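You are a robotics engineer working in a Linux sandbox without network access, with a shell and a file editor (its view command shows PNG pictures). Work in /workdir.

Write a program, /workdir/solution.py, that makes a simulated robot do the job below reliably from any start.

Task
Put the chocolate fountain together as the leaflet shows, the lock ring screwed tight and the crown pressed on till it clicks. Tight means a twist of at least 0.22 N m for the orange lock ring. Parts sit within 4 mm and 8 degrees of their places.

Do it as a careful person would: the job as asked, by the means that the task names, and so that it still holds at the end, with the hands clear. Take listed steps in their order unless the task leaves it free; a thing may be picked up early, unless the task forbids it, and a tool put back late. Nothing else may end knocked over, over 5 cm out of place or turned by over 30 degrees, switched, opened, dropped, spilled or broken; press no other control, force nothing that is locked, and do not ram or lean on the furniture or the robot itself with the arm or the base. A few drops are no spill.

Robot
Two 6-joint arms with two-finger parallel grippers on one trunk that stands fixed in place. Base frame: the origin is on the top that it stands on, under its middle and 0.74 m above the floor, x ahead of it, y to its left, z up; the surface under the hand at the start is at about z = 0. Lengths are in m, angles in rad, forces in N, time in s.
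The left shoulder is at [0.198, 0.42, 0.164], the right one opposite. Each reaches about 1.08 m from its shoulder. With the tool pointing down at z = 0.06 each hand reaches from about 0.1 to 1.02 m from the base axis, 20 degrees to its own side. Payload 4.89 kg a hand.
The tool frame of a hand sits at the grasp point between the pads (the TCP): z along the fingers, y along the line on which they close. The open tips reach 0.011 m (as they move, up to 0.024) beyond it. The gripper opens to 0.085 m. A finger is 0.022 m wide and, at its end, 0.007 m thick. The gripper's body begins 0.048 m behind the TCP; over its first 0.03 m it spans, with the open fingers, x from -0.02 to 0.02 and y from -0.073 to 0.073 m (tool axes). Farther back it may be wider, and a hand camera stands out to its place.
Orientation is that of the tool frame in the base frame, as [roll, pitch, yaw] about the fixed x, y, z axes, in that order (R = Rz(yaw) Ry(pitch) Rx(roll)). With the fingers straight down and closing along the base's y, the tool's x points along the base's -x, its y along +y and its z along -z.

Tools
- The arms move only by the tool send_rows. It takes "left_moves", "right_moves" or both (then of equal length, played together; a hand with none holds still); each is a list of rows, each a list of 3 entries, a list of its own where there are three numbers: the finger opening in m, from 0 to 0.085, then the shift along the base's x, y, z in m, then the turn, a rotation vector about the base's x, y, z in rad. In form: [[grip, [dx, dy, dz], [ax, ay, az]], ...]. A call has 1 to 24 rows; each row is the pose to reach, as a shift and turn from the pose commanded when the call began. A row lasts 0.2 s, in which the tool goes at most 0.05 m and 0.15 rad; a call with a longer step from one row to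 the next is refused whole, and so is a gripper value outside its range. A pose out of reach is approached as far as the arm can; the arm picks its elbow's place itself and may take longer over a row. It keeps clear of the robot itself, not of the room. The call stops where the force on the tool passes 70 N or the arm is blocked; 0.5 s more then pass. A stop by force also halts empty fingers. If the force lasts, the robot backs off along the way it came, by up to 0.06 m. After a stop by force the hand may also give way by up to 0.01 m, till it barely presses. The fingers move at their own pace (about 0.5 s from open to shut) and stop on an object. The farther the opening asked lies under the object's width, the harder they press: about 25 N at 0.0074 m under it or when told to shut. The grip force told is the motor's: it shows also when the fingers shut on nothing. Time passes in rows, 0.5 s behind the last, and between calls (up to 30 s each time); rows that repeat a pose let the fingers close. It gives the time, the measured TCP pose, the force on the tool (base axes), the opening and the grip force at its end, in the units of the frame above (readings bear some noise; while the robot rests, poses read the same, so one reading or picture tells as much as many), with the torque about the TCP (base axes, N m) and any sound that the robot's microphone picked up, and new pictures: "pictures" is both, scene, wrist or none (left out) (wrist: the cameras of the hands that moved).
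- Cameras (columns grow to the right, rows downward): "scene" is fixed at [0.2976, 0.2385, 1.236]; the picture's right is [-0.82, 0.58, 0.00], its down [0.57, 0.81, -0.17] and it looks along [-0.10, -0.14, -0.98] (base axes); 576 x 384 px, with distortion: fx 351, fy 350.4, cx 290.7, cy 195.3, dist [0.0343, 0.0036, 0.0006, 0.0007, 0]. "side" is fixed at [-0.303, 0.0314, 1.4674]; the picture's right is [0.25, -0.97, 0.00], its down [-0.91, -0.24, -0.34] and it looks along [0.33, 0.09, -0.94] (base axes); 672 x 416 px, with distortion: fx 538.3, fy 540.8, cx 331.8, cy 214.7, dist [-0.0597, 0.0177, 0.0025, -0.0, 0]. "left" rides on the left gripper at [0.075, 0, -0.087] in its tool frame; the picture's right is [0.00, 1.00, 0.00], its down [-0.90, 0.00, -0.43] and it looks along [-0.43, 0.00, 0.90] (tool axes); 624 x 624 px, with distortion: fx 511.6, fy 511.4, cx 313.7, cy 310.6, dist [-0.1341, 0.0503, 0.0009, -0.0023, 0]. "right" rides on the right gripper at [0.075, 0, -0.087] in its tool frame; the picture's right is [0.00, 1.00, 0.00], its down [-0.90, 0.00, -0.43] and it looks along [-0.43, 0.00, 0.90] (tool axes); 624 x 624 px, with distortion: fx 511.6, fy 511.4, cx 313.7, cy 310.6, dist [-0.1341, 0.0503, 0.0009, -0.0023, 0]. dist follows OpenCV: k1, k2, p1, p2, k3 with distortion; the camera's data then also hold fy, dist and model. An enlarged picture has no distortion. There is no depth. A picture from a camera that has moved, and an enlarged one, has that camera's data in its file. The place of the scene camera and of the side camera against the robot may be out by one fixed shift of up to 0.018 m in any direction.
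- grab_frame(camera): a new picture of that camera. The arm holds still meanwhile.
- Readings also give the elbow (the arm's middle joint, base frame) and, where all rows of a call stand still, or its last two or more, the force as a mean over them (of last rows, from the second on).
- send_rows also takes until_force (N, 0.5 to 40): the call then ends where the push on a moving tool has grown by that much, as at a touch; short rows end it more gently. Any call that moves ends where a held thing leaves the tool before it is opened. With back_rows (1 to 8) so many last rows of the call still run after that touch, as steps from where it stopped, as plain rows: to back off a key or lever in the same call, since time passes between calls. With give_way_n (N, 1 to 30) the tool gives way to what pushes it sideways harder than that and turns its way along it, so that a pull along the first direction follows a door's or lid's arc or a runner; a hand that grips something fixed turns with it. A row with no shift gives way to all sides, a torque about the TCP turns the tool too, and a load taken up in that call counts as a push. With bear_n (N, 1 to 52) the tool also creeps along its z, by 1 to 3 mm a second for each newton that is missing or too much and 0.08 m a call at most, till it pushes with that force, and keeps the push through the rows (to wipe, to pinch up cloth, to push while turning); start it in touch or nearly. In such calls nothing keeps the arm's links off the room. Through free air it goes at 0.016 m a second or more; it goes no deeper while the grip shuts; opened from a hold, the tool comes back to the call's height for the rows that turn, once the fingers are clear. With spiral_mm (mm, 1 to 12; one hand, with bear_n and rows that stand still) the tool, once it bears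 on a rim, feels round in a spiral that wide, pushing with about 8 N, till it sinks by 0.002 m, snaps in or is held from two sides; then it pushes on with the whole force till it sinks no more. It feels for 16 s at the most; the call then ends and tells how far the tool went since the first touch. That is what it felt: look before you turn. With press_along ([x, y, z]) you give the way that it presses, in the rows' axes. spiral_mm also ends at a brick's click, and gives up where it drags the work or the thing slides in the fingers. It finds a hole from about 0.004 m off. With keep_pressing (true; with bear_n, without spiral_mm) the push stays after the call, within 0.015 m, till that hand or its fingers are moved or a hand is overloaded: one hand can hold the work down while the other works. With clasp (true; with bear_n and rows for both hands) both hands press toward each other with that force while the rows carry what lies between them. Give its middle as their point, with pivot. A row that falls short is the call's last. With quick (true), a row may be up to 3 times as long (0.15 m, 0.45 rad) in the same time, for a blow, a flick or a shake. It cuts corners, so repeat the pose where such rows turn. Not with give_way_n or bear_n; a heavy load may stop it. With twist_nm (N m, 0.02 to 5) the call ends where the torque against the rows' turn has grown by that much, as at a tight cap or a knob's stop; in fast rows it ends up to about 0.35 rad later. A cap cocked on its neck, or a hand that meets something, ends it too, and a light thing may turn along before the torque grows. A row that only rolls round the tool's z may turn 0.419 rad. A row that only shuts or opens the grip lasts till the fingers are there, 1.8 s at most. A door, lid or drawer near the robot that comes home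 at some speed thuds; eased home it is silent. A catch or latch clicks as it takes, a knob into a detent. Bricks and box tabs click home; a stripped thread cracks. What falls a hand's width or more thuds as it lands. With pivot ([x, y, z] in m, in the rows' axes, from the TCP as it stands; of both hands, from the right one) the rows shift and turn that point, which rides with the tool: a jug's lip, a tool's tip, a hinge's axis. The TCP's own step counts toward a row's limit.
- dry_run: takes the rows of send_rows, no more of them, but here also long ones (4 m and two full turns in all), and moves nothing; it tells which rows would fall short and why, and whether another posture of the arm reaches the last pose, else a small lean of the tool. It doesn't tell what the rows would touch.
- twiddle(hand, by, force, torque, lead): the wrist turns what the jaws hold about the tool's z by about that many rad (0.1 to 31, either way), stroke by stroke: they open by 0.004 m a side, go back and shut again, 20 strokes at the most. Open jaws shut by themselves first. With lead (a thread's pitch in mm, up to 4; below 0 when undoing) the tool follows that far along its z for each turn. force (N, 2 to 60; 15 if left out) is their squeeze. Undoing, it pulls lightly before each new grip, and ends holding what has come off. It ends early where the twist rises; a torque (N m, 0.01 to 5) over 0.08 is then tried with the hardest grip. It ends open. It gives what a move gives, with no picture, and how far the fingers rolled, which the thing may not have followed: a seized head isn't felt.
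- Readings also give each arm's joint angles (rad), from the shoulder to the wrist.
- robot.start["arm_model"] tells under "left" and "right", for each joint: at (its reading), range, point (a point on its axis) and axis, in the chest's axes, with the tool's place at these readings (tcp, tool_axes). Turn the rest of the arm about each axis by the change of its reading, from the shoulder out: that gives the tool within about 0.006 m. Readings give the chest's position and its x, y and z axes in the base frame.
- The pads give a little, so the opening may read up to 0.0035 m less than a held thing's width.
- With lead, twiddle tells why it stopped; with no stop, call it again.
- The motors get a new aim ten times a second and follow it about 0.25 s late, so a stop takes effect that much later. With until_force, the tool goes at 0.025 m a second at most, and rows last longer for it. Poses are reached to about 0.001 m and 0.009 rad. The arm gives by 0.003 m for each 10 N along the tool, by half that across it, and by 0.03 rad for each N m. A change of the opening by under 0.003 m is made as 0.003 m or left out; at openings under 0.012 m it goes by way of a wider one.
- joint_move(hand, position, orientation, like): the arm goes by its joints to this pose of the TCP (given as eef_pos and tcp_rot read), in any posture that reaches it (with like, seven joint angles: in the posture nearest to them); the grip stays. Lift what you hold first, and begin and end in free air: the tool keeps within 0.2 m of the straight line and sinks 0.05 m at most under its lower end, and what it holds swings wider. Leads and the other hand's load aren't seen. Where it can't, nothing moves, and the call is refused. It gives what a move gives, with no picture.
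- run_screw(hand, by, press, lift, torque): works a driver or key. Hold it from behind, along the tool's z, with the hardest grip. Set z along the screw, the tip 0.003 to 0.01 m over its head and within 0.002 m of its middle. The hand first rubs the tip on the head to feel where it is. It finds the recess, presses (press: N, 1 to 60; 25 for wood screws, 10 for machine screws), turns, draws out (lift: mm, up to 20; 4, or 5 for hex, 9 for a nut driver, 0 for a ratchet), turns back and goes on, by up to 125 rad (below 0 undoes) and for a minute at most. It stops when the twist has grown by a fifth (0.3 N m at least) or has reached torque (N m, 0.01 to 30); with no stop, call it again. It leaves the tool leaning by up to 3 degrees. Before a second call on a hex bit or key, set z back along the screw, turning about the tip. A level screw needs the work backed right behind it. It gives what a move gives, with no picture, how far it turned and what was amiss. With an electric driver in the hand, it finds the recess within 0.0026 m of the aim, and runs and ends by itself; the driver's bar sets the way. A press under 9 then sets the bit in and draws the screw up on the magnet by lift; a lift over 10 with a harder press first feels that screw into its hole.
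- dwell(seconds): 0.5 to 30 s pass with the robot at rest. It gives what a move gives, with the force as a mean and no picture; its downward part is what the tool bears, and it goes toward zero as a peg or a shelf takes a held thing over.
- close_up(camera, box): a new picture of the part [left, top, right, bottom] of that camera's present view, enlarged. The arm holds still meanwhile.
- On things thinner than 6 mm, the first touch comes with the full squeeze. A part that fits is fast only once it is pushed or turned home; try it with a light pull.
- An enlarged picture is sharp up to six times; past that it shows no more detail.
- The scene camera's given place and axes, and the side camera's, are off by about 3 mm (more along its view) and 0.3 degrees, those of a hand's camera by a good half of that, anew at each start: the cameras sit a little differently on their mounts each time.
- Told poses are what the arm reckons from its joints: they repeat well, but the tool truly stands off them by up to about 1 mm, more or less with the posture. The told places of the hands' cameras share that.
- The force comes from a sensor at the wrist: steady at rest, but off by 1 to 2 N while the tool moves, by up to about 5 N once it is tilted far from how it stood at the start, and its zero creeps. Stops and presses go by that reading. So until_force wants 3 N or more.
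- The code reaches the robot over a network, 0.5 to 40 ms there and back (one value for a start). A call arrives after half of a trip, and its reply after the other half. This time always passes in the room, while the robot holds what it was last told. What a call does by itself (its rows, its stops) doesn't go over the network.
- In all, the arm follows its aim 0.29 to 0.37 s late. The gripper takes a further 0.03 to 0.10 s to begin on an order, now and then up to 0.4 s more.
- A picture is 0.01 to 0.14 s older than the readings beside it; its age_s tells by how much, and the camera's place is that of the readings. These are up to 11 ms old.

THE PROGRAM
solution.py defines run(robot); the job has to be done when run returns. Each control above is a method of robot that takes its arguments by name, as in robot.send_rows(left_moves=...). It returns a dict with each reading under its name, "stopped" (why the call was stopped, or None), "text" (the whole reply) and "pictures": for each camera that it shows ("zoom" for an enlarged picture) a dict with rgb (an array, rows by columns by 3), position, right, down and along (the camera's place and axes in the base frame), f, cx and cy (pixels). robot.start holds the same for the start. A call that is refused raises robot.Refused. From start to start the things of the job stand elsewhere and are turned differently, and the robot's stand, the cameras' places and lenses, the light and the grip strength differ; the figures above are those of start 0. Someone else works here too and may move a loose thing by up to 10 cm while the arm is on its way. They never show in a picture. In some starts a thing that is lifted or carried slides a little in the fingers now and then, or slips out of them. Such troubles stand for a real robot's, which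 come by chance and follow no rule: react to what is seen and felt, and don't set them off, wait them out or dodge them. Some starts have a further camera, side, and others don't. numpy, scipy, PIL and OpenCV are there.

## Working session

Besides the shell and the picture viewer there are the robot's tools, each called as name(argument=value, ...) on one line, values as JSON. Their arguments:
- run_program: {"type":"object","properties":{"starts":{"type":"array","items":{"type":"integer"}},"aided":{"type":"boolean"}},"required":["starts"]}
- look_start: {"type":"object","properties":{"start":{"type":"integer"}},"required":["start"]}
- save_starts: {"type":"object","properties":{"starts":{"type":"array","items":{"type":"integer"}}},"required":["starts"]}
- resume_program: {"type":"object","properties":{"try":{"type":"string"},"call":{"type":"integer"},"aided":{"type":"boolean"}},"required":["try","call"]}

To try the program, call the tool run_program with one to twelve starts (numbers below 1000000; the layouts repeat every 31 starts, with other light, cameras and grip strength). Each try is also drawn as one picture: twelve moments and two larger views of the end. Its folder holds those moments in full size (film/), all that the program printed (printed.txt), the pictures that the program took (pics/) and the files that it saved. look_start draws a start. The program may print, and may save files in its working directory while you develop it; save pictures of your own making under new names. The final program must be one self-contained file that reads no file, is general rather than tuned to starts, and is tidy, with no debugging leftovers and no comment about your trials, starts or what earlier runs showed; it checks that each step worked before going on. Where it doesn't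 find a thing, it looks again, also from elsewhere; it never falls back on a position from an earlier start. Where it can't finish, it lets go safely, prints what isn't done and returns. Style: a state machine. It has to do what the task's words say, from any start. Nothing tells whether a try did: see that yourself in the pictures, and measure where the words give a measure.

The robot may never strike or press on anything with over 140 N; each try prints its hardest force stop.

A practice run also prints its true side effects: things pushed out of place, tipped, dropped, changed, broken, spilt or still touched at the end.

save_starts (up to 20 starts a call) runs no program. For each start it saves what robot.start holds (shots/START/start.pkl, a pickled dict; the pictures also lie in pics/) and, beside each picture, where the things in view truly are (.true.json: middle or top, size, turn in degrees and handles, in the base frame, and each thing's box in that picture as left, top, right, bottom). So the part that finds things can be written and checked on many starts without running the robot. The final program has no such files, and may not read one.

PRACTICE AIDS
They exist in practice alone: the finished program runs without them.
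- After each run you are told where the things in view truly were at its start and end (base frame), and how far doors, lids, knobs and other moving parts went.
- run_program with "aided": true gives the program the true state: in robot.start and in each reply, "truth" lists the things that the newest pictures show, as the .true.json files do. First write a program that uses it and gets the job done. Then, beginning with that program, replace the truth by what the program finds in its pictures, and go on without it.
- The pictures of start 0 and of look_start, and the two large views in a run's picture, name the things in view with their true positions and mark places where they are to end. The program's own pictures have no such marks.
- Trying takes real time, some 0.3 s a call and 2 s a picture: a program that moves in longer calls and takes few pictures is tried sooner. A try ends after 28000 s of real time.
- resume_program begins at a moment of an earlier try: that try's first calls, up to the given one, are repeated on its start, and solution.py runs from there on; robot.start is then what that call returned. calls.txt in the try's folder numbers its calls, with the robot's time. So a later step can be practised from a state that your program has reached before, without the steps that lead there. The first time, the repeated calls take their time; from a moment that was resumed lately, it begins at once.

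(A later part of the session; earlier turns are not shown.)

```bash
cd /workdir && cat src/50_table.py src/55_search.py
```

```text
# ------------------------------------------------------------------------------------- what is on the table

SIGHT = 0.76                # up to this distance a hand's camera tells the parts apart


class TableMap:
    """Which cells of the table top the cameras have seen from near enough, and which were bare."""

    CELL = 0.01

    def __init__(self):
        x, y = np.meshgrid(np.arange(-0.15, 1.0, self.CELL), np.arange(-1.0, 1.1, self.CELL), indexing="ij")
        self.points = np.stack([x, y, 0 * x], axis=-1)
        self.work_area = (1.0 * ((x > 0) & (x < 0.62) & (y > -0.55) & (y < 0.72))
                          + 0.25 * ((x > -0.08) & (x < 0.8) & (y > -0.65) & (y < 0.85)))
        self.searched = np.zeros(x.shape, bool)
        self.bare = np.zeros(x.shape, bool)

    def note(self, view):
        pixels = view.project(self.points)
        self.bare |= pick(view.clear & view.colours["table"], pixels)
        well_inside = cv2.erode(view.clear.astype(np.uint8), np.ones((31, 31))) > 0
        self.searched |= pick(well_inside, pixels) & (length(self.points - view.camera.p) < SIGHT)

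    def at(self, layer, points):
        return pick(layer.T, (points[..., :2] - self.points[0, 0, :2]) / self.CELL)

    def solid_patches(self):
        """The middles of the patches of bare table that are too big to be specks."""
        return self.points[cv2.erode(self.bare.astype(np.uint8), np.ones((5, 5))) > 0]

    def find_leaflet(self, views):
        """The leaflet's pose, from where the lower and side edges of its face stand out against the table; or None."""
        ahead, across, _ = np.eye(3)
        lower, side = np.linspace(-0.2, 0.2, 12)[:, None] * across, np.linspace(0.1, 0.65, 12)[:, None] * LEAFLET_TOP
        edges = np.array([lower, side + LEAFLET_WIDTH / 2 * across, side - LEAFLET_WIDTH / 2 * across])
        inward = 0.011 * np.array([ahead, -across, across])[:, None]
        places = self.points[np.all(np.abs(self.points[..., :2] - [0.55, 0]) < [0.25, 0.6], axis=-1)]
        yaws = np.radians(np.arange(-36, 37, 2))
        shares = np.zeros((len(yaws), len(places), 3))
        for share, yaw in zip(shares, yaws):
            on, off = (places[:, None, None] + (edges + way * inward) @ turn(yaw * UP).T for way in (1, -1))
            possible = self.at(self.bare, 2 * on[:, 0] - off[:, 0]).sum(axis=1) < 2
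            stands_out = table_shows = False
            for view in views:
                table = view.clear & view.colours["table"]
                inside, outside = view.project(on[possible]), view.project(off[possible])
                stands_out |= pick(view.clear & ~table, inside) & pick(table, outside)
                table_shows |= pick(table, inside)
            share[possible] = np.mean(stands_out - 3.0 * table_shows, axis=2)
        merits = np.minimum(shares[..., 0], shares[..., 1:].max(axis=2)) + 0.2 * shares.sum(axis=2)
        if merits.max() < 0.6:
            return None
        best_yaws, best_places = np.nonzero(merits > merits.max() - 0.05)
        return Pose(places[best_places].mean(axis=0), turn(yaws[best_yaws].mean() * UP))


class Workplace:
    """Both arms and what is known of the things round them."""

    # Joint angles that keep an arm out of the way: turned outward, or else drawn up high.
    BERTHS = np.array([[np.radians(heading), -0.15, elbow, elbow - 0.15, np.pi / 2, 0.0]
                       for elbow, headings in ((1.55, (-50, -35, -70)), (1.0, (-20, -90, -5, 15, 35, 50)))
                       for heading in headings])

    def __init__(self, robot):
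        self.robot = robot
        self.arms = [Arm(robot, "left"), Arm(robot, "right")]
        self.table = TableMap()
        self.leaflet = None
        self.places = {}            # the poses of the loose parts and of the base
        self.fallen = set()         # parts that have slipped out of the fingers, or may have tumbled unseen
        self.bumps = []             # thin posts where the fingers have met something
        self.fitted = [BASE]
        self.berths = {}
        reached = np.vstack([self.spheres_of(arm, arm.joints)[0] for arm in self.arms])[:, :2]
        self.bounds = np.array([[-1.0, min(reached[:, 1].min() - 0.12, -0.72)],
                                np.maximum(reached.max(axis=0) + 0.06, [0.72, 0.65])])

    def other(self, arm):
        return self.arms[1 - self.arms.index(arm)]

    @staticmethod
    def spheres_of(arm, joints):
        """Centres and radii of spheres that cover an arm's links and its hand."""
        places, axes, capsules = arm.kinematics.forward(joints[None])
        centres, radii = beads(capsules, list(range(8)), 7)
        hand = hand_spheres(arm.opening)
        return np.vstack([centres[0], places + hand[:, :3] @ axes[0].T]), np.r_[radii, hand[:, 3]]

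    def screens(self, arm, joints):
        """Spheres that can block the view of an arm in this posture: its links, the other arm and the mast."""
        mast = beads(MAST, list(range(6)), 24)
        own = beads(arm.kinematics.forward(joints[None])[2], list(range(5)), 9)
        centres, radii = self.spheres_of(self.other(arm), self.other(arm).joints)
        return np.vstack([mast[0][0], own[0][0], centres]), np.r_[mast[1], own[1], radii]

    def on_fountain(self, pose):
        return length(flat(pose.p - self.places[BASE].p)) < 0.02

    def note_bump(self, arm):
        """Either finger may have met it."""
        for side in (-1, 1):
            x, y, z = arm.pose.outward([0, side * (arm.opening / 2 + 0.01), fingertip(arm.opening)])
            self.bumps.append((x, y, MM, z))

    def posts(self, without=()):
        """Upright cylinders (x, y, radius, height) that cover the fountain, the loose parts and the bumps."""
        posts = list(self.bumps)
        for part, pose in self.places.items():
            if part in without:
                continue
            if pose.lean > 0.3:
                spots = pose.outward(np.linspace(0, part.solid.height, 8)[:, None] * UP)
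                posts += [(x, y, part.solid.radius, z + part.solid.radius) for x, y, z in spots]
            else:
                pieces = [(piece, piece.seat) for piece in self.fitted] if part is BASE else [(part, pose.p[2])]
                posts += [(*pose.p[:2], radius, foot + height)
                          for piece, foot in pieces for radius, height in piece.solid.steps]
        return np.array(posts)

    def planner(self, arm, without=(), hold=None, opening=None, other_parked=False):
        """A planner for the arm as it is, or with another load or opening, or with the other arm parked."""
        other = self.other(arm)
        places, axes, links = other.kinematics.forward((self.berths[other] if other_parked else other.joints)[None])
        hand = hand_spheres(other.opening)
        if other.hold is not None:
            hand = np.vstack([hand, other.hold.spheres()])
        balls = (places + hand[:, :3] @ axes[0].T)[None]
        capsules = tuple(np.hstack(both) for both in zip(links, (balls, balls, hand[:, 3])))
        hold = hold or arm.hold
        rooms = [Room(capsules, self.posts(left_out), self.leaflet, self.bounds) for left_out in ((), without)]
        opening = arm.opening if opening is None else opening
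        return Planner(arm.kinematics, arm.shunned, *rooms, opening, hold and hold.spheres())

    def path(self, arm, goal):
        """Tool poses that lead the arm to the goal, or None."""
        joints = arm.kinematics.solve_poses([goal])[0]
        route = None if np.isnan(joints[0]) else self.planner(arm).route(arm.joints, joints)
        if route is None:
            return None
        places, axes, _ = arm.kinematics.forward(route)
        return [Pose(*pose) for pose in zip(places[1:-1], axes[1:-1])] + [goal]

    def travel(self, arm, goals):
        """Take the arm to the first of the goals that there is a way to, and tell which that is."""
        for goal in goals:
            path = self.path(arm, goal)
            if path:
                arm.move(path)
                return goal
        raise Setback(f"the {arm.name} arm finds no way")

    def foreseen(self, part, done=False):
        """The workplace as it will be when a part's turn has come, or when it is done."""
        later = copy(self)
        later.fitted = LEAFLET_ORDER[:LEAFLET_ORDER.index(part) + done]
        later.places = {other: pose for other, pose in self.places.items() if other not in later.fitted[1:]}
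        return later

    def free_berths(self, arm):
        """The berths that the arm has a way to, and that the fountain will not grow into."""
        now, later = self.planner(arm), self.foreseen(CROWN, done=True).planner(arm)
        free = np.minimum(now.clearance(self.BERTHS), later.clearance(self.BERTHS)) > 0.002
        return (joints for joints in self.BERTHS[free] if now.route(arm.joints, joints) is not None)

    def choose_berths(self):
        for arm in self.arms:
            self.berths[arm] = next(self.free_berths(arm), arm.joints)

    def berthings(self):
        """Set the berths in each of the possible ways in turn, the best first."""
        self.choose_berths()
        yield
        for berths in zip_longest(*(islice(self.free_berths(arm), 1, None) for arm in self.arms)):
            self.berths.update({arm: berth for arm, berth in zip(self.arms, berths) if berth is not None})
            yield

    def park(self, arm):
        if np.abs(self.berths[arm] - arm.joints).max() > 0.05:
            places, axes, _ = arm.kinematics.forward(self.berths[arm][None])
            self.travel(arm, [Pose(places[0], axes[0])])

    def park_both(self):
        """One arm may have to make way before the other can get to its best berth."""
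        for arm in self.arms + self.arms[:1]:
            self.choose_berths()
            self.park(arm)

    def look(self, arm):
        """A new view from the arm's camera. The part in its hand counts as hiding what is behind it."""
        arm.stand(1, pictures="wrist")
        camera = arm.pose.carry(arm.mount)
        robot_parts = screened(camera.p, camera.outward(arm.rays.reshape(-1, 3)), *self.screens(arm, arm.joints))
        view = arm.view(arm.unshaded() & arm.past_load() & ~arm.enlarged(robot_parts))
        self.table.note(view)
        return view

    def visible_shares(self, arm, poses, points, weights, margin=1):
        """Which share of the weighted points the camera would see from each tool pose; 0 if it can't go there."""
        joints = arm.kinematics.solve_poses(poses)
        clear = cv2.erode((arm.unshaded() & arm.past_load()).astype(np.uint8), np.ones((margin, margin))) > 0
        shares = np.zeros(len(poses))
        for i in np.flatnonzero(self.planner(arm).clearance(joints) > 0.005):
            camera = poses[i].carry(arm.mount)
            pixels = arm.lens.project(camera.inward(points))
            shown = np.flatnonzero(pick(clear, pixels) & (length(points - camera.p) < SIGHT))
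            shares[i] = weights[shown][~screened(camera.p, points[shown], *self.screens(arm, joints[i]))].sum()
        return shares / weights.sum()

    def overlook(self, wanted, earlier):
        """Take a view from high up, and from elsewhere than the earlier ones, that shows most of the wanted cells."""
        points, weights = (layer[::3, ::3][wanted[::3, ::3] > 0] for layer in (self.table.points, wanted))
        offers = []
        for arm in self.arms:
            poses = [arm.gazing(np.array([x, y, 0.0]), 0.56, yaw, slant)
                     for x in (0.1, 0.25, 0.4, 0.55) for y in np.arange(-0.5, 0.7, 0.165)
                     for yaw in np.arange(8) * np.pi / 4 for slant in (0.0, 0.35)]
            poses = [pose for pose in poses if all(length(pose.outward(arm.mount.p) - view.camera.p) > 0.08
                                                   for view in earlier)]
            shares = self.visible_shares(arm, poses, points, weights, 33)
            offers += [(share / (1 + 0.08 * arm.way_to(pose)), arm, pose)
                       for share, pose in zip(shares, poses) if share > 0]
        view = self.look_from_best(offers)
        if view is None:
            raise Setback("no camera gets to where it is needed")
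        return view

    def look_from_best(self, offers):
        """A view from the best of the offered (merit, arm, tool pose) that there is a way to; or None."""
        for _, arm, pose in sorted(offers, key=lambda offer: -offer[0])[:12]:
            path = self.path(arm, pose)
            if path:
                arm.move(path)
                return self.look(arm)
        return None

    def update_bounds(self):
        """Let the arms go as far as the table has been seen to reach, since walls may stand beyond it."""
        patches = self.table.solid_patches()[:, :2]
        if len(patches):
            self.bounds[0, 1] = min(self.bounds[0, 1], patches[:, 1].min() - 0.15)
            self.bounds[1] = np.maximum(self.bounds[1], patches.max(axis=0) + 0.03)


# ------------------------------------------------------------------------------------------- finding the parts

@dataclass(eq=False)
class Offer:
    """A place where a part seems to be."""
    part: Part
    pose: Pose
    promise: float
    sure: bool


class Search:
    """Looks over the table with both hands' cameras for the parts whose places are not known."""

    LIKELY, SURE = 0.7, 1.12
    VIEWS = 10

    def __init__(self, shop):
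        self.shop = shop
        self.offers = []
        self.checked = []       # (part, place) for what has been looked at from close by

    @property
    def missing(self):
        shop = self.shop
        return [part for part in LEAFLET_ORDER if part not in shop.places and part not in shop.fitted[1:]]

    def run(self, interest, least):
        """Take at least so many views of the interesting cells, and go on till nothing is missing."""
        shop, table = self.shop, self.shop.table
        table.searched[:] = False
        views = []
        while len(views) < self.VIEWS:
            views.append(shop.overlook(interest * np.where(table.searched, 0.02, 1.0), views))
            shop.update_bounds()
            self.collect(views[-1])
            if len(views) >= least:
                shop.leaflet = shop.leaflet or table.find_leaflet(views)
                if shop.leaflet or len(views) >= 2 * least:
                    self.settle()
                    if not self.missing:
                        return
        shop.fallen.update(self.missing)
        raise Setback("can't find the " + ", ".join(part.name for part in self.missing))

    def collect(self, view):
        """A match promises less if it was half out of view, or if the part is not expected to lie."""
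        table = self.shop.table
        cells = table.points[(length(table.points - view.camera.p) < SIGHT) & (table.work_area > 0)]
        for part in self.missing:
            fallen = part in self.shop.fallen
            matches = [match for floor in part.floors for match in view.scan(part, Pose(floor * UP), cells)[:3]]
            if part.solid.slender:
                matches += view.scan_lying(part, cells)[:2]
            if fallen:
                tumbled = [match for rest in part.tumbles for match in view.scan(part, rest, cells)]
                matches += sorted(tumbled, key=merit_of, reverse=True)[:4]
            for rough in matches:
                match = view.locate_resting(part, rough.pose)
                promise = match.merit - 0.5 * max(0.8 - match.shown, 0) - 0.25 * (match.pose.lies and not fallen)
                sure = promise > self.SURE and not (fallen or part.solid.slender)
                if promise > self.LIKELY:
                    self.offers.append(Offer(part, match.pose, promise, sure))

    def has_room(self, part, middle):
        """Can the part be there? The leaflet shows pictures of the parts, and another part may have the place."""
        shop = self.shop
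        if shop.leaflet is not None:
            x, y, _ = shop.leaflet.inward(middle)
            if x > -0.015 and abs(y) < LEAFLET_WIDTH / 2 + 0.015:
                return False
        return all(length(flat(middle - other.solid.middle(pose))) > other.solid.radius + 0.5 * part.solid.radius
                   for other, pose in shop.places.items())

    def settle(self):
        """Take the best offers first. One that is not sure is checked from close by, and then competes anew."""
        places = self.shop.places
        while self.offers:
            offer = max(self.offers, key=lambda offer: offer.promise)
            self.offers.remove(offer)
            part, middle = offer.part, offer.part.solid.middle(offer.pose)
            if part in places or not self.has_room(part, middle):
                continue
            if offer.sure:
                places[part] = offer.pose
            elif all(length(middle - spot) > 0.01 for other, spot in self.checked if other is part):
                self.checked.append((part, middle))
                match = self.check(part, offer.pose)
                mirrors_table = part is COLUMN and match.pose.stands      # then only its edges tell
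                if match.confirms if mirrors_table else match.merit > FOUND:
                    self.offers.append(Offer(part, match.pose, match.merit, sure=True))

    def check(self, part, pose):
        """Match a part anew in a slanting view from close by."""
        middle = part.solid.middle(pose)
        points = middle + (part.solid.radius + 0.01) * circle(8)
        offers = []
        for arm in self.shop.arms:
            poses = [arm.gazing(middle, distance, yaw, slant) for yaw in np.arange(12) * np.pi / 6
                     for distance, slant in ((0.33, 0.45), (0.36, 0.25), (0.44, 0.4))]
            poses = [tool for tool in poses if tool.p[2] > CLUTTER_HEIGHT + 0.04]
            shares = self.shop.visible_shares(arm, poses, points, np.ones(len(points)))
            offers += [(share - length(tool.p - middle) - 0.05 * arm.way_to(tool), arm, tool)
                       for share, tool in zip(shares, poses) if share > 0.5]
        view = self.shop.look_from_best(offers)
        if view is None:
            return Match(pose)
        guesses = [pose]
        if part.tumbles and part in self.shop.fallen:
            guesses += [rest.shifted(flat(middle)) for rest in [ORIGIN] + part.tumbles]
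        if part.solid.slender and pose.lies:
            guesses.append(pose.carry(part.solid.upside_down))
        return max((view.locate_resting(part, guess) for guess in guesses), key=merit_of)
```

```bash
cd /workdir && cat src/60_grips.py src/70_measure.py
```

```text
# ---------------------------------------------------------------------------------------------- choosing grips

HOVER = 0.085               # a part is measured from this far above its grip
GAPS = (0.012, 0.006)       # the open fingers leave this much room on each side of a part; less where it is tight
ELBOW_ROOM = 0.17           # a part nearer to another than this may be in the hand's way
YAWS = np.arange(24) * np.pi / 12


@dataclass
class Grip:
    """A way to hold a part: the tool's pose in the part's own axes, free to be turned about the part's axis."""
    part: Part
    tool: Pose
    width: float
    cost: float = 0.0
    gap: float = GAPS[0]
    rest: Pose = ORIGIN         # how the part is put down

    @staticmethod
    def standing(part, tilt):
        """The pads' lower corner goes as low as it may. The part's axis crosses the tips' edge near that corner."""
        axes, side, tip = tool_axes(0.0, tilt), np.copysign(1.0, tilt), fingertip(part.grip_width)
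        inset = min(PAD_HALF_WIDTH, 2.5 * MM / max(abs(np.sin(tilt)), 0.01))
        corner, crossing = (axes @ [side * (PAD_HALF_WIDTH - along), 0, tip] for along in (0, inset))
        grip = Grip(part, Pose(np.array([-crossing[0], 0, part.grip_low - corner[2]]), axes), part.grip_width)
        grip.cost = 2 * (tilt - (0.1 if part.solid.slender else -0.15)) ** 2 + 80 * grip.hold.shortfall()
        return grip

    @staticmethod
    def lying(part, tilt, middle):
        """The pads go down to just above the table, and touch the part round the height middle of its axis."""
        width = 2 * part.solid.widest(middle - PAD_HALF_WIDTH, middle + PAD_HALF_WIDTH)
        axes, side = tool_axes(0.0, tilt), np.copysign(1.0, tilt)
        pad = (square(1, 0.05)[:, [0, 2, 1]] * [PAD_HALF_WIDTH, 0, 0.018] + (fingertip(width) - 0.018) * UP) @ axes.T
        depth = part.solid.lying(np.eye(3)[0]).outward(middle * UP)[2] - 2.5 * MM
        across = side * (depth - (side * pad[:, 0]).max())
        touching = pad[np.abs(pad[:, 0] + across) < MM]
        tool = Pose(np.array([across, 0, middle - touching[:, 2].mean()]), axes)
        return Grip(part, tool, width, cost=(abs(tilt) - 0.9) ** 2)

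    @staticmethod
    def overturned(tilt):
        """The pads take an upside-down crown by its collar, to lay it on its side."""
        collar = Grip.standing(replace(CROWN, grip_width=0.0316, grip_low=0.0135), tilt)
        return Grip(CROWN, CROWN.solid.upside_down.relate(collar.tool), collar.width, (tilt + 0.9) ** 2).laying()

    @staticmethod
    def pinching(tier, side, lean):
        """The pads pinch the skirt of an upside-down tier. It is let go on its edge, leaning so as to fall upright."""
        skirt = np.insert(tier.solid.profiles[0][:9], 1, 0.0, axis=1)
        rim, width = skirt[0], 4 * MM
        tips = np.array([np.interp(0.018, length(skirt - rim), values) for values in skirt.T])
        x, z, tilt = np.array([0.0, side, 0.0]), unit(tips - rim), turn([0.0, -lean, 0.0])
        tool = Pose(tips - fingertip(width) * z, np.column_stack([x, np.cross(z, x), z]))
        return Grip(tier, tool, width, cost=lean, rest=Pose(tilt @ rim * UP, tilt))

    def laying(self):
        """The same grip, for putting the part down on its side."""
        rests = [self.part.solid.lying(side * np.eye(3)[0]) for side in (-1, 1)]
        return replace(self, rest=min(rests, key=lambda rest: rest.carry(self.tool).axis[2]))

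    @property
    def hold(self):
        return Hold(self.part, self.tool.inverse, self.rest)

    @property
    def opening(self):
        return min(self.width + 2 * self.gap, FULL_OPENING)

    @property
    def tolerance(self):
        """How far the opening of the shut fingers may be from the width."""
        return 0.0025 if self.hold.by_rim else min(0.004, 0.15 * self.width)

    def short_of(self, tool, gap):
        """A pose on the open fingers' way to the tool's pose: from above, or along the wall that they will pinch."""
        return tool.shifted(gap * (-tool.axis if self.hold.by_rim else UP))

    def tool_poses(self, place):
        """The tool poses of this grip on the part at a place. On a lying one the fingers close level, from above."""
        if not place.lies:
            return [Pose(place.p, turn(yaw * place.axis) @ place.R).carry(self.tool) for yaw in YAWS]
        across = unit(np.cross(UP, place.axis))
        poses = [Pose(place.p, np.column_stack([np.cross(y, place.axis), y, place.axis])).carry(self.tool)
                 for y in (across, -across)]
        return [pose for pose in poses if pose.axis[2] < 0]


def grips_for(part, place):
    """The grips that lead on from a place: an overturned part is set on its side, all else is held upright."""
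    if place.stands:
        return [Grip.standing(part, tilt) for tilt in np.radians([-42, -37, -28, -18, -9, 0, 9, 20, 30, 38])]
    if not place.lies and part in TIERS:
        return [Grip.pinching(part, side, lean) for side in (-1, 1) for lean in np.radians([54, 59, 64])]
    if not place.lies:
        return [Grip.overturned(tilt) for tilt in np.radians([-60, -55, 42, 47])]
    if not part.solid.slender:
        return [Grip.standing(part, tilt) for tilt in np.radians([-52, -45, 38, 45])]
    return [Grip.lying(part, tilt, middle) for tilt in np.radians([-80, -70, -60, -52, 38, 45, 52, 60])
            for middle in ([0.073] if part is COLUMN else [0.145, 0.105])]


def grips_to_shift(part):
    """The grips with which a lying part is laid down elsewhere."""
    middles = part.solid.height * np.array([0.25, 0.5, 0.7] if part.solid.slender else [0.7])
    return [Grip.lying(part, tilt, middle).laying()
            for tilt in np.radians([-110, -90, -70, 70, 90, 110]) for middle in middles]


def straight_up(height):
    return np.outer([0, 0.5, 1], height * UP)


def shedding(tool, share=1.0):
    """The tool turned downward and drawn back, so that a tier that leans on its lower finger slides off."""
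    ahead = share * unit(flat(tool.axis))
    return Pose(tool.p - 0.06 * ahead, turn(0.8 * np.cross(UP, ahead)) @ tool.R)


@dataclass
class Plan:
    """Which arm takes a part with which grip, and where it takes it."""
    arm: Arm
    grip: Grip
    tool: Pose                  # the tool's pose when it takes the part
    put: Pose                   # and when it puts it down
    spot: np.ndarray = None     # a place on the table, if the part can't go to the fountain in one move


class Chooser:
    """Finds the plan that brings a part to the fountain with the most room to spare."""

    def __init__(self, shop, part):
        self.shop, self.part = shop, part

    @staticmethod
    def cramp(planner, poses, shifts):
        """For each tool pose a cost for the lack of room at these shifts from it; infinite if it won't do."""
        spare = np.min([planner.clearance_of([pose.shifted(shift) for pose in poses]) for shift in shifts], axis=0)
        return np.where(spare > 0, np.clip(1 - spare / 0.025, 0, 1) ** 2, np.inf)

    def clutter(self, opening, poses, place):
        """A cost for bringing the hand low over things that are none of the fountain's parts."""
        hand = hand_spheres(opening)
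        centres = np.array([pose.outward(hand[:, :3]) for pose in poses])
        strange = ~self.shop.table.at(self.shop.table.bare, centres)
        for part, pose in {**self.shop.places, self.part: place}.items():
            foot, top = flat(pose.p), flat(pose.outward(part.solid.height * UP))
            strange &= segment_distance(centres * [1, 1, 0], foot[None], top[None])[..., 0] > part.solid.radius + 0.015
        return (strange * np.clip(0.11 - centres[..., 2] + hand[:, 3], 0, None)).sum(axis=1) * 8

    def lift(self, place):
        """The shifts that lift the part: out of a hole, off the fountain, or from under the basin or the mast."""
        part, fountain = self.part, self.shop.places[BASE].p
        height = max(HOVER, part.mouth + 0.02 - place.p[2]) if self.shop.on_fountain(place) else HOVER
        first = 0.035 * (place.axis if place.stands else UP)
        if place.p[2] < 0.04 and not (place.stands and part.solid.slender):
            spine = place.outward(np.linspace(0, part.solid.height, 12)[:, None] * UP)
            outward = min((flat(point - fountain) for point in spine), key=length)
            first = first + unit(outward) * max(BASIN.solid.radius + part.solid.radius + 0.012 - length(outward), 0.0)
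        away = flat(place.p) - [min(place.p[0], 0.05), 0, 0]
        aside = flat(first) + unit(away) * max(part.solid.radius + 0.055 - length(away), 0.0)
        return [first, 0.04 * UP + aside, height * UP + aside]

    def take_costs(self, arm, grip, place):
        """Tool poses that take the part from a place, and their costs."""
        poses = grip.tool_poses(place)
        handled = [self.part, BASE] if self.shop.on_fountain(place) else [self.part]
        empty, loaded = (self.shop.planner(arm, handled, hold, opening, other_parked=True)
                         for hold, opening in ((None, grip.opening), (grip.hold, grip.width)))
        cramp = np.maximum(self.cramp(empty, poses, straight_up(HOVER)),
                           self.cramp(loaded, poses, self.lift(place)[1:]))
        if grip.hold.by_rim:
            cramp += self.cramp(empty, [grip.short_of(pose, 0.06) for pose in poses], straight_up(HOVER))
        return poses, cramp + self.clutter(grip.opening, poses, place)

    def put_costs(self, arm, hold, spot=None):
        """Tool poses that put the part on the fountain, or on a spot of the table, and their costs."""
        part = self.part
        foot = spot if spot is not None else self.shop.places[BASE].p + (part.seat + hold.shortfall()) * UP
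        poses = [hold.tool_for(foot, yaw) for yaw in YAWS]
        rise = max(part.mouth + 0.02 - foot[2], HOVER) if spot is None else HOVER
        shop, handled = (self.shop.foreseen(part, done=True), [BASE]) if spot is None else (self.shop, [part])
        planner = shop.planner(arm, handled, hold, part.grip_width + 2 * GAPS[0], other_parked=True)
        costs = self.cramp(planner, poses, straight_up(rise))
        for share in (0.15, 0.5, 1.0) if hold.by_rim else ():       # then the hand lies low along the table
            shed = [shedding(pose, share) for pose in poses]
            costs = np.maximum(costs, self.cramp(planner, shed, [0 * UP, share * rise * UP]))
            costs[self.clutter(2 * GAPS[0], shed, Pose(spot)) > 0.02] = np.inf
        return poses, costs

    def takings(self, place, grips=None):
        """(arm, grip, tool poses, costs) for each grip with which an arm can take the part from a place."""
        takings = []
        for arm in self.shop.arms:
            for wide in grips or grips_for(self.part, place):
                for grip in (wide, replace(wide, gap=GAPS[1], cost=wide.cost + 0.5)):
                    poses, costs = self.take_costs(arm, grip, place)
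                    if np.isfinite(costs).any():
                        takings.append((arm, grip, poses, costs))
                        break
        return takings

    def options(self, takings, spot, from_here):
        """Plans for all ways on to the fountain or to a spot, the best first."""
        options = []
        for arm, grip, takes, take_costs in takings:
            puts, put_costs = self.put_costs(arm, grip.hold, spot)
            before, after = (np.nan_to_num(arm.kinematics.solve_poses(poses)) for poses in (takes, puts))
            costs = take_costs[:, None] + put_costs + 0.06 * np.abs(before[:, None] - after).sum(axis=2)
            costs += 0.03 * np.abs(before - arm.joints).sum(axis=1)[:, None] + grip.cost + 0.2 * (not arm.calibrated)
            barred = self.shop.planner(arm, [self.part]).barred
            costs[barred(before[:, None], after) | from_here & barred(arm.joints, after)] = np.inf
            if spot is None:
                traps = self.shop.foreseen(self.part, done=True).planner(arm).barred(after, self.shop.berths[arm])
                costs[:, traps] = np.inf
            options += [(row.min(), Plan(arm, grip, take, puts[row.argmin()], spot))
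                        for take, row in zip(takes, costs) if row.min() < np.inf]
        return [plan for _, plan in sorted(options, key=lambda option: option[0])]

    def plans(self, takings, spot=None, from_here=True):
        """Good plans for which the arm has a way from the part to the goal, and from where it is to the part."""
        options = self.options(takings, spot, from_here)
        for plan in options[:4] + options[4::max(len(options) // 8, 1)]:
            arm, grip = plan.arm, plan.grip
            rise = HOVER if spot is not None else self.part.mouth + 0.02 - plan.put.carry(grip.hold.pose).p[2]
            lift = self.lift(plan.tool.carry(grip.hold.pose))[-1]
            over_part, lifted, over_goal = arm.kinematics.solve_poses(
                [plan.tool.raised(HOVER), plan.tool.shifted(lift), plan.put.raised(rise)])
            there = self.shop.planner(arm, opening=grip.opening, other_parked=True)
            onward = self.shop.planner(arm, [self.part], grip.hold, grip.width, other_parked=True)
            if onward.route(lifted, over_goal) is not None and (
                    not from_here or there.route(arm.joints, over_part) is not None):
                yield plan

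    def free_spots(self, radius):
        """Bare places on the table with more than this radius of room, the most central first."""
        table = self.shop.table
        spots = table.points[::5, ::5][table.work_area[::5, ::5] > 0.5]
        spots = spots[table.at(table.bare, spots[:, None] + (radius + 0.015) * square(1, 0.4)).all(axis=1)]
        posts = self.shop.posts([self.part])
        room = (length(spots[:, None, :2] - posts[:, :2]) - posts[:, 2]).min(axis=1) - radius
        order = np.argsort(length(spots - [0.35, 0.05, 0]) - 2 * np.minimum(room, 0.08))
        return spots[order][room[order] > 0.025]

    def ready(self, place):
        """Can the part go to the fountain from a place as it rests there? All but the auger have to stand."""
        return place.stands or self.part is AUGER

    def direct(self):
        """A plan that takes the part straight to the fountain, or None."""
        place = self.shop.places[self.part]
        for _ in self.shop.berthings() if self.ready(place) else ():
            for plan in self.plans(self.takings(place)):
                return plan
        return None

    def goes_on_from(self, place):
        """Can the part be brought to the fountain from a place, or at least be stood up if it lies there?"""
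        return any(self.plans(self.takings(place), None if self.ready(place) else flat(place.p), from_here=False))

    def will_be_at_hand(self):
        """Will the part go straight to the fountain from where it is, once its turn has come?"""
        place, later = self.shop.places[self.part], Chooser(self.shop.foreseen(self.part), self.part)
        return self.ready(place) and any(later.goes_on_from(place) for _ in self.shop.berthings())

    def to_spot(self, grips, spots):
        """A plan that takes the part with one of the grips to a spot from where it can go on at its turn, or None."""
        later = Chooser(self.shop.foreseen(self.part), self.part)
        for _ in self.shop.berthings():
            takings = self.takings(self.shop.places[self.part], grips)
            for spot in spots[:20] if takings else ():
                for plan in islice(self.plans(takings, spot), 1):
                    hold = plan.grip.hold
                    if later.goes_on_from(Pose(spot) if hold.by_rim else plan.put.carry(hold.pose)):
                        return plan
        return None

    def by_way_of_spot(self):
        """A plan that stands the part on a better spot, or else shifts it there as it lies; or None."""
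        part, place = self.part, self.shop.places[self.part]
        plan = None if part is AUGER else self.to_spot(grips_for(part, place), self.free_spots(part.solid.radius))
        if plan is None and place.lies:
            plan = self.to_spot(grips_to_shift(part), self.free_spots(max(part.solid.radius, part.solid.height / 2)))
        return plan

    def making_room(self):
        """A plan that takes one of the part's neighbours farther away, the nearest if it can; or None."""
        places = self.shop.places
        middle = flat(self.part.solid.middle(places[self.part]))
        gaps = {part: length(flat(pose.p) - middle) - part.solid.radius for part, pose in places.items()}
        for part in sorted(gaps, key=gaps.get):
            if part not in (BASE, AUGER, self.part) and gaps[part] < ELBOW_ROOM:
                chooser = Chooser(self.shop, part)
                spots = chooser.free_spots(part.solid.radius)
                far = length(spots - middle) - part.solid.radius > ELBOW_ROOM + 0.02
                plan = chooser.to_spot(grips_for(part, places[part]), spots[far])
                if plan:
                    return plan
        return None


def next_plan(shop):
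    """The plan for the part whose turn it is. Before the fountain grows, parts that it would cut off are moved."""
    for part in LEAFLET_ORDER[2:] if shop.fitted == [BASE] else ():
        chooser = Chooser(shop, part)
        if part in shop.places and not chooser.will_be_at_hand():
            plan = chooser.by_way_of_spot()
            if plan:
                return plan
    chooser = Chooser(shop, LEAFLET_ORDER[len(shop.fitted)])
    plan = chooser.direct() or chooser.by_way_of_spot() or chooser.making_room()
    if plan is None:
        del shop.places[chooser.part]
        shop.bumps.clear()
        for arm in shop.arms:
            arm.shunned.clear()
        raise Setback("no arm can bring it to the fountain from where it was seen")
    return plan


# --------------------------------------------------------------------------------------- measuring from close by

def views_all_round(shop, arm, middle, least_distance):
    """Up to four views of a point, from near and far, with the hand turned differently for each."""
    poses = [arm.gazing(middle, least_distance + more, yaw, slant)
             for yaw in YAWS for more, slant in ((0.0, 0.35), (0.09, 0.2), (0.04, 0.65))]
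    usable = np.flatnonzero(shop.visible_shares(arm, poses, middle + 0.04 * circle(8), np.ones(8)) > 0.7)
    usable = usable[np.argsort(arm.kinematics.solve_poses(poses)[usable, 5])]
    for count, sector in enumerate(np.array_split(usable, 4)):
        ranks = np.abs(np.arange(len(sector)) - len(sector) / 2) + len(sector) * (sector % 3 != count % 2)
        path = next(filter(None, (shop.path(arm, poses[i]) for i in sector[np.argsort(ranks)][:3])), None)
        if path:
            arm.move(path)
            yield shop.look(arm)


def calibrate(shop, arm):
    """Find how the camera truly sits on its hand, from views of the fountain with the hand turned all round.

    The unknown errors are those of the fountain's place, of the camera's place and of the camera's axes.
    """
    height, place = stacked(shop.fitted).solid.height, shop.places[BASE]
    middle = place.p + max(height - 0.06, 0.07) * UP
    expected = np.array([10, 10, 0.7, 1.5, 1.5, 1.5, 3, 3, 3]) * MM
    sightings = [(view.camera, match_fountain(shop, view, shop.fitted, 3 * MM * np.eye(3)))
                 for view in views_all_round(shop, arm, middle, 0.19 + height - middle[2])]
    good = [(camera, match) for camera, match in sightings if match.merit > FOUND]
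    if 2 * len(good) < len(sightings):
        if shop.fitted == [BASE]:
            del shop.places[BASE]
        raise Setback(f"the {arm.name} camera does not see the fountain")
    effects, misses = [np.diag(0.4 * MM / expected)], [np.zeros(9)]
    for camera, match in good:
        effects.append(np.hstack([np.eye(3), -camera.R, np.cross(middle - camera.p, camera.R.T).T]))
        misses.append(match.pose.p - flat(place.p))
    errors = np.linalg.lstsq(np.vstack(effects), np.concatenate(misses), rcond=None)[0]
    shop.places[BASE] = Pose(flat(place.p + errors[:3]))
    arm.mount = arm.mount.carry(Pose(errors[3:6], turn(errors[6:])))
    arm.calibrated = True


def measure_hold(arm):
    """Match the part in the hand in the last picture. It may have slid along the pads and turned between them."""
    part, pose, view = arm.hold.part, arm.held_pose, arm.view(arm.unshaded())
    x, y, z = arm.pose.R.T
    sideways = np.cross(y, pose.axis)
    colour = "any" if part is COLUMN else part.colour       # in the air, the column's sides mirror the table
    by_its_rim = part is CROWN              # then it can also rock from side to side
    pivot = part.solid.height if by_its_rim else pose.inward(arm.pose.outward(0.01 * UP))[2]
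    shifts, turns = np.array([x, z, 0.15 * y]) * MM, np.array([0.015 * y, (0.1 if by_its_rim else 0.003) * sideways])

    def swung(pose, axis, most):
        hinge = pose.outward(pivot * UP)
        angles = np.arange(0, most, 1.2 * MM / max(part.solid.radius, part.solid.height))
        spins = [turn(angle * axis) for angle in np.r_[angles, -angles[1:]]]
        return [Pose(hinge + spin @ (pose.p - hinge), spin @ pose.R) for spin in spins]

    poses = swung(pose, sideways, 0.22) if by_its_rim else [pose]
    match = view.locate(part.solid, colour, poses, 0.4 * shifts, 0.4 * turns, pivot, reach=0.7 * MM)
    start = match.pose if by_its_rim else pose
    for slide in (0.0, 0.01, 0.02) if part is COLUMN else (0.0,):
        poses = swung(start.raised(-slide), y, 0.4 if slide else 0.3)
        moved = view.locate(part.solid, colour, poses, 3 * shifts, 3 * turns, pivot, reach=0.01)
        if moved.edges > 0.5:
            match = match.unless(moved, 0.06 if moved.doubt < 0.8 * MM else 0.25)
        if match.edges > 0.7:
            break
    return match


def match_fountain(shop, view, parts, shifts):
    """Match the fountain that these parts make. If it turns out to stand elsewhere, that is a setback."""
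    fountain, place = stacked(parts), shop.places[BASE]
    match = view.locate(fountain.solid, fountain.colour, [place], shifts)
    if match.edges < 0.55:
        elsewhere = view.locate(fountain.solid, fountain.colour, [place], shifts, reach=0.11)
        if elsewhere.edges > match.edges + 0.2 and elsewhere.merit > FOUND:
            match = elsewhere
    if match.edges > 0.5 and length(flat(match.pose.p - place.p)) > 0.012:
        shop.places[BASE] = Pose(flat(match.pose.p))
        raise Setback("the fountain has moved")
    return match


def sight_fountain(shop, view, parts):
    """Update the fountain's place from a view. Tells whether it showed well enough for that."""
    match = match_fountain(shop, view, parts, np.diag([2, 2, 0.3]) * MM)
    clear = match.edges > 0.55 and match.doubt < 0.8 * MM
    if clear:
        shop.places[BASE] = Pose(flat(match.pose.p))
    return clear


def measure_fitted(shop, view, part):
    """Match a part that is expected on the fountain: in its seat, leaning there, or hanging somewhere above it."""
    if not sight_fountain(shop, view, shop.fitted + [part]):
        sight_fountain(shop, view, shop.fitted)
    seat = shop.places[BASE].raised(part.seat)
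    freedom = np.diag([0.4, 0.4, 2]) * MM, 0.015 * np.eye(3)[:2]
    rises = np.arange(0, part.mouth - part.seat + 0.004, 1.5 * MM)
    guesses = [[seat.raised(rise) for rise in some] for some in np.array_split(rises, 6)]
    for least, most in ((0.0, 0.12), (0.12, 0.19)) if part is AUGER else ():
        guesses.append([Pose.along(seat.p, UP + slope) for slope in square(0.2, 0.01) if least <= length(slope) < most])
    matches = [view.fit(part.solid, part.colour, seat.raised(rise), *freedom) for rise in (0, 0.003, 0.006)]
    matches += [view.locate(part.solid, part.colour, poses, *freedom, reach=1.5 * MM) for poses in guesses]
    return max(matches, key=merit_of)


def side_views(shop, arm, part):
    """Slanting views of the part's seat, from up to three sides in turn."""
    middle = shop.places[BASE].p + (part.seat + 0.6 * part.solid.height) * UP
    points = np.vstack([middle + part.solid.radius * circle(8) + rise * part.solid.height * UP for rise in (-0.4, 0.4)])
    poses = [arm.gazing(middle, distance, yaw, slant)
             for yaw in YAWS for distance, slant in ((0.26, 0.8), (0.28, 0.55))]
    merits = shop.visible_shares(arm, poses, points, np.ones(len(points)))
    merits = np.where(merits > 0.5, merits + [0.5 * pose.axis[2] - 0.15 * arm.way_to(pose) for pose in poses], -np.inf)
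    for _ in range(3):
        view = shop.look_from_best([(merit, arm, pose) for merit, pose in zip(merits, poses) if merit > -np.inf])
        if view is None:
            raise Setback(f"the {arm.name} camera does not get round the fountain")
        yield view
        merits -= [length(pose.p - arm.pose.p) < 0.1 for pose in poses]
```

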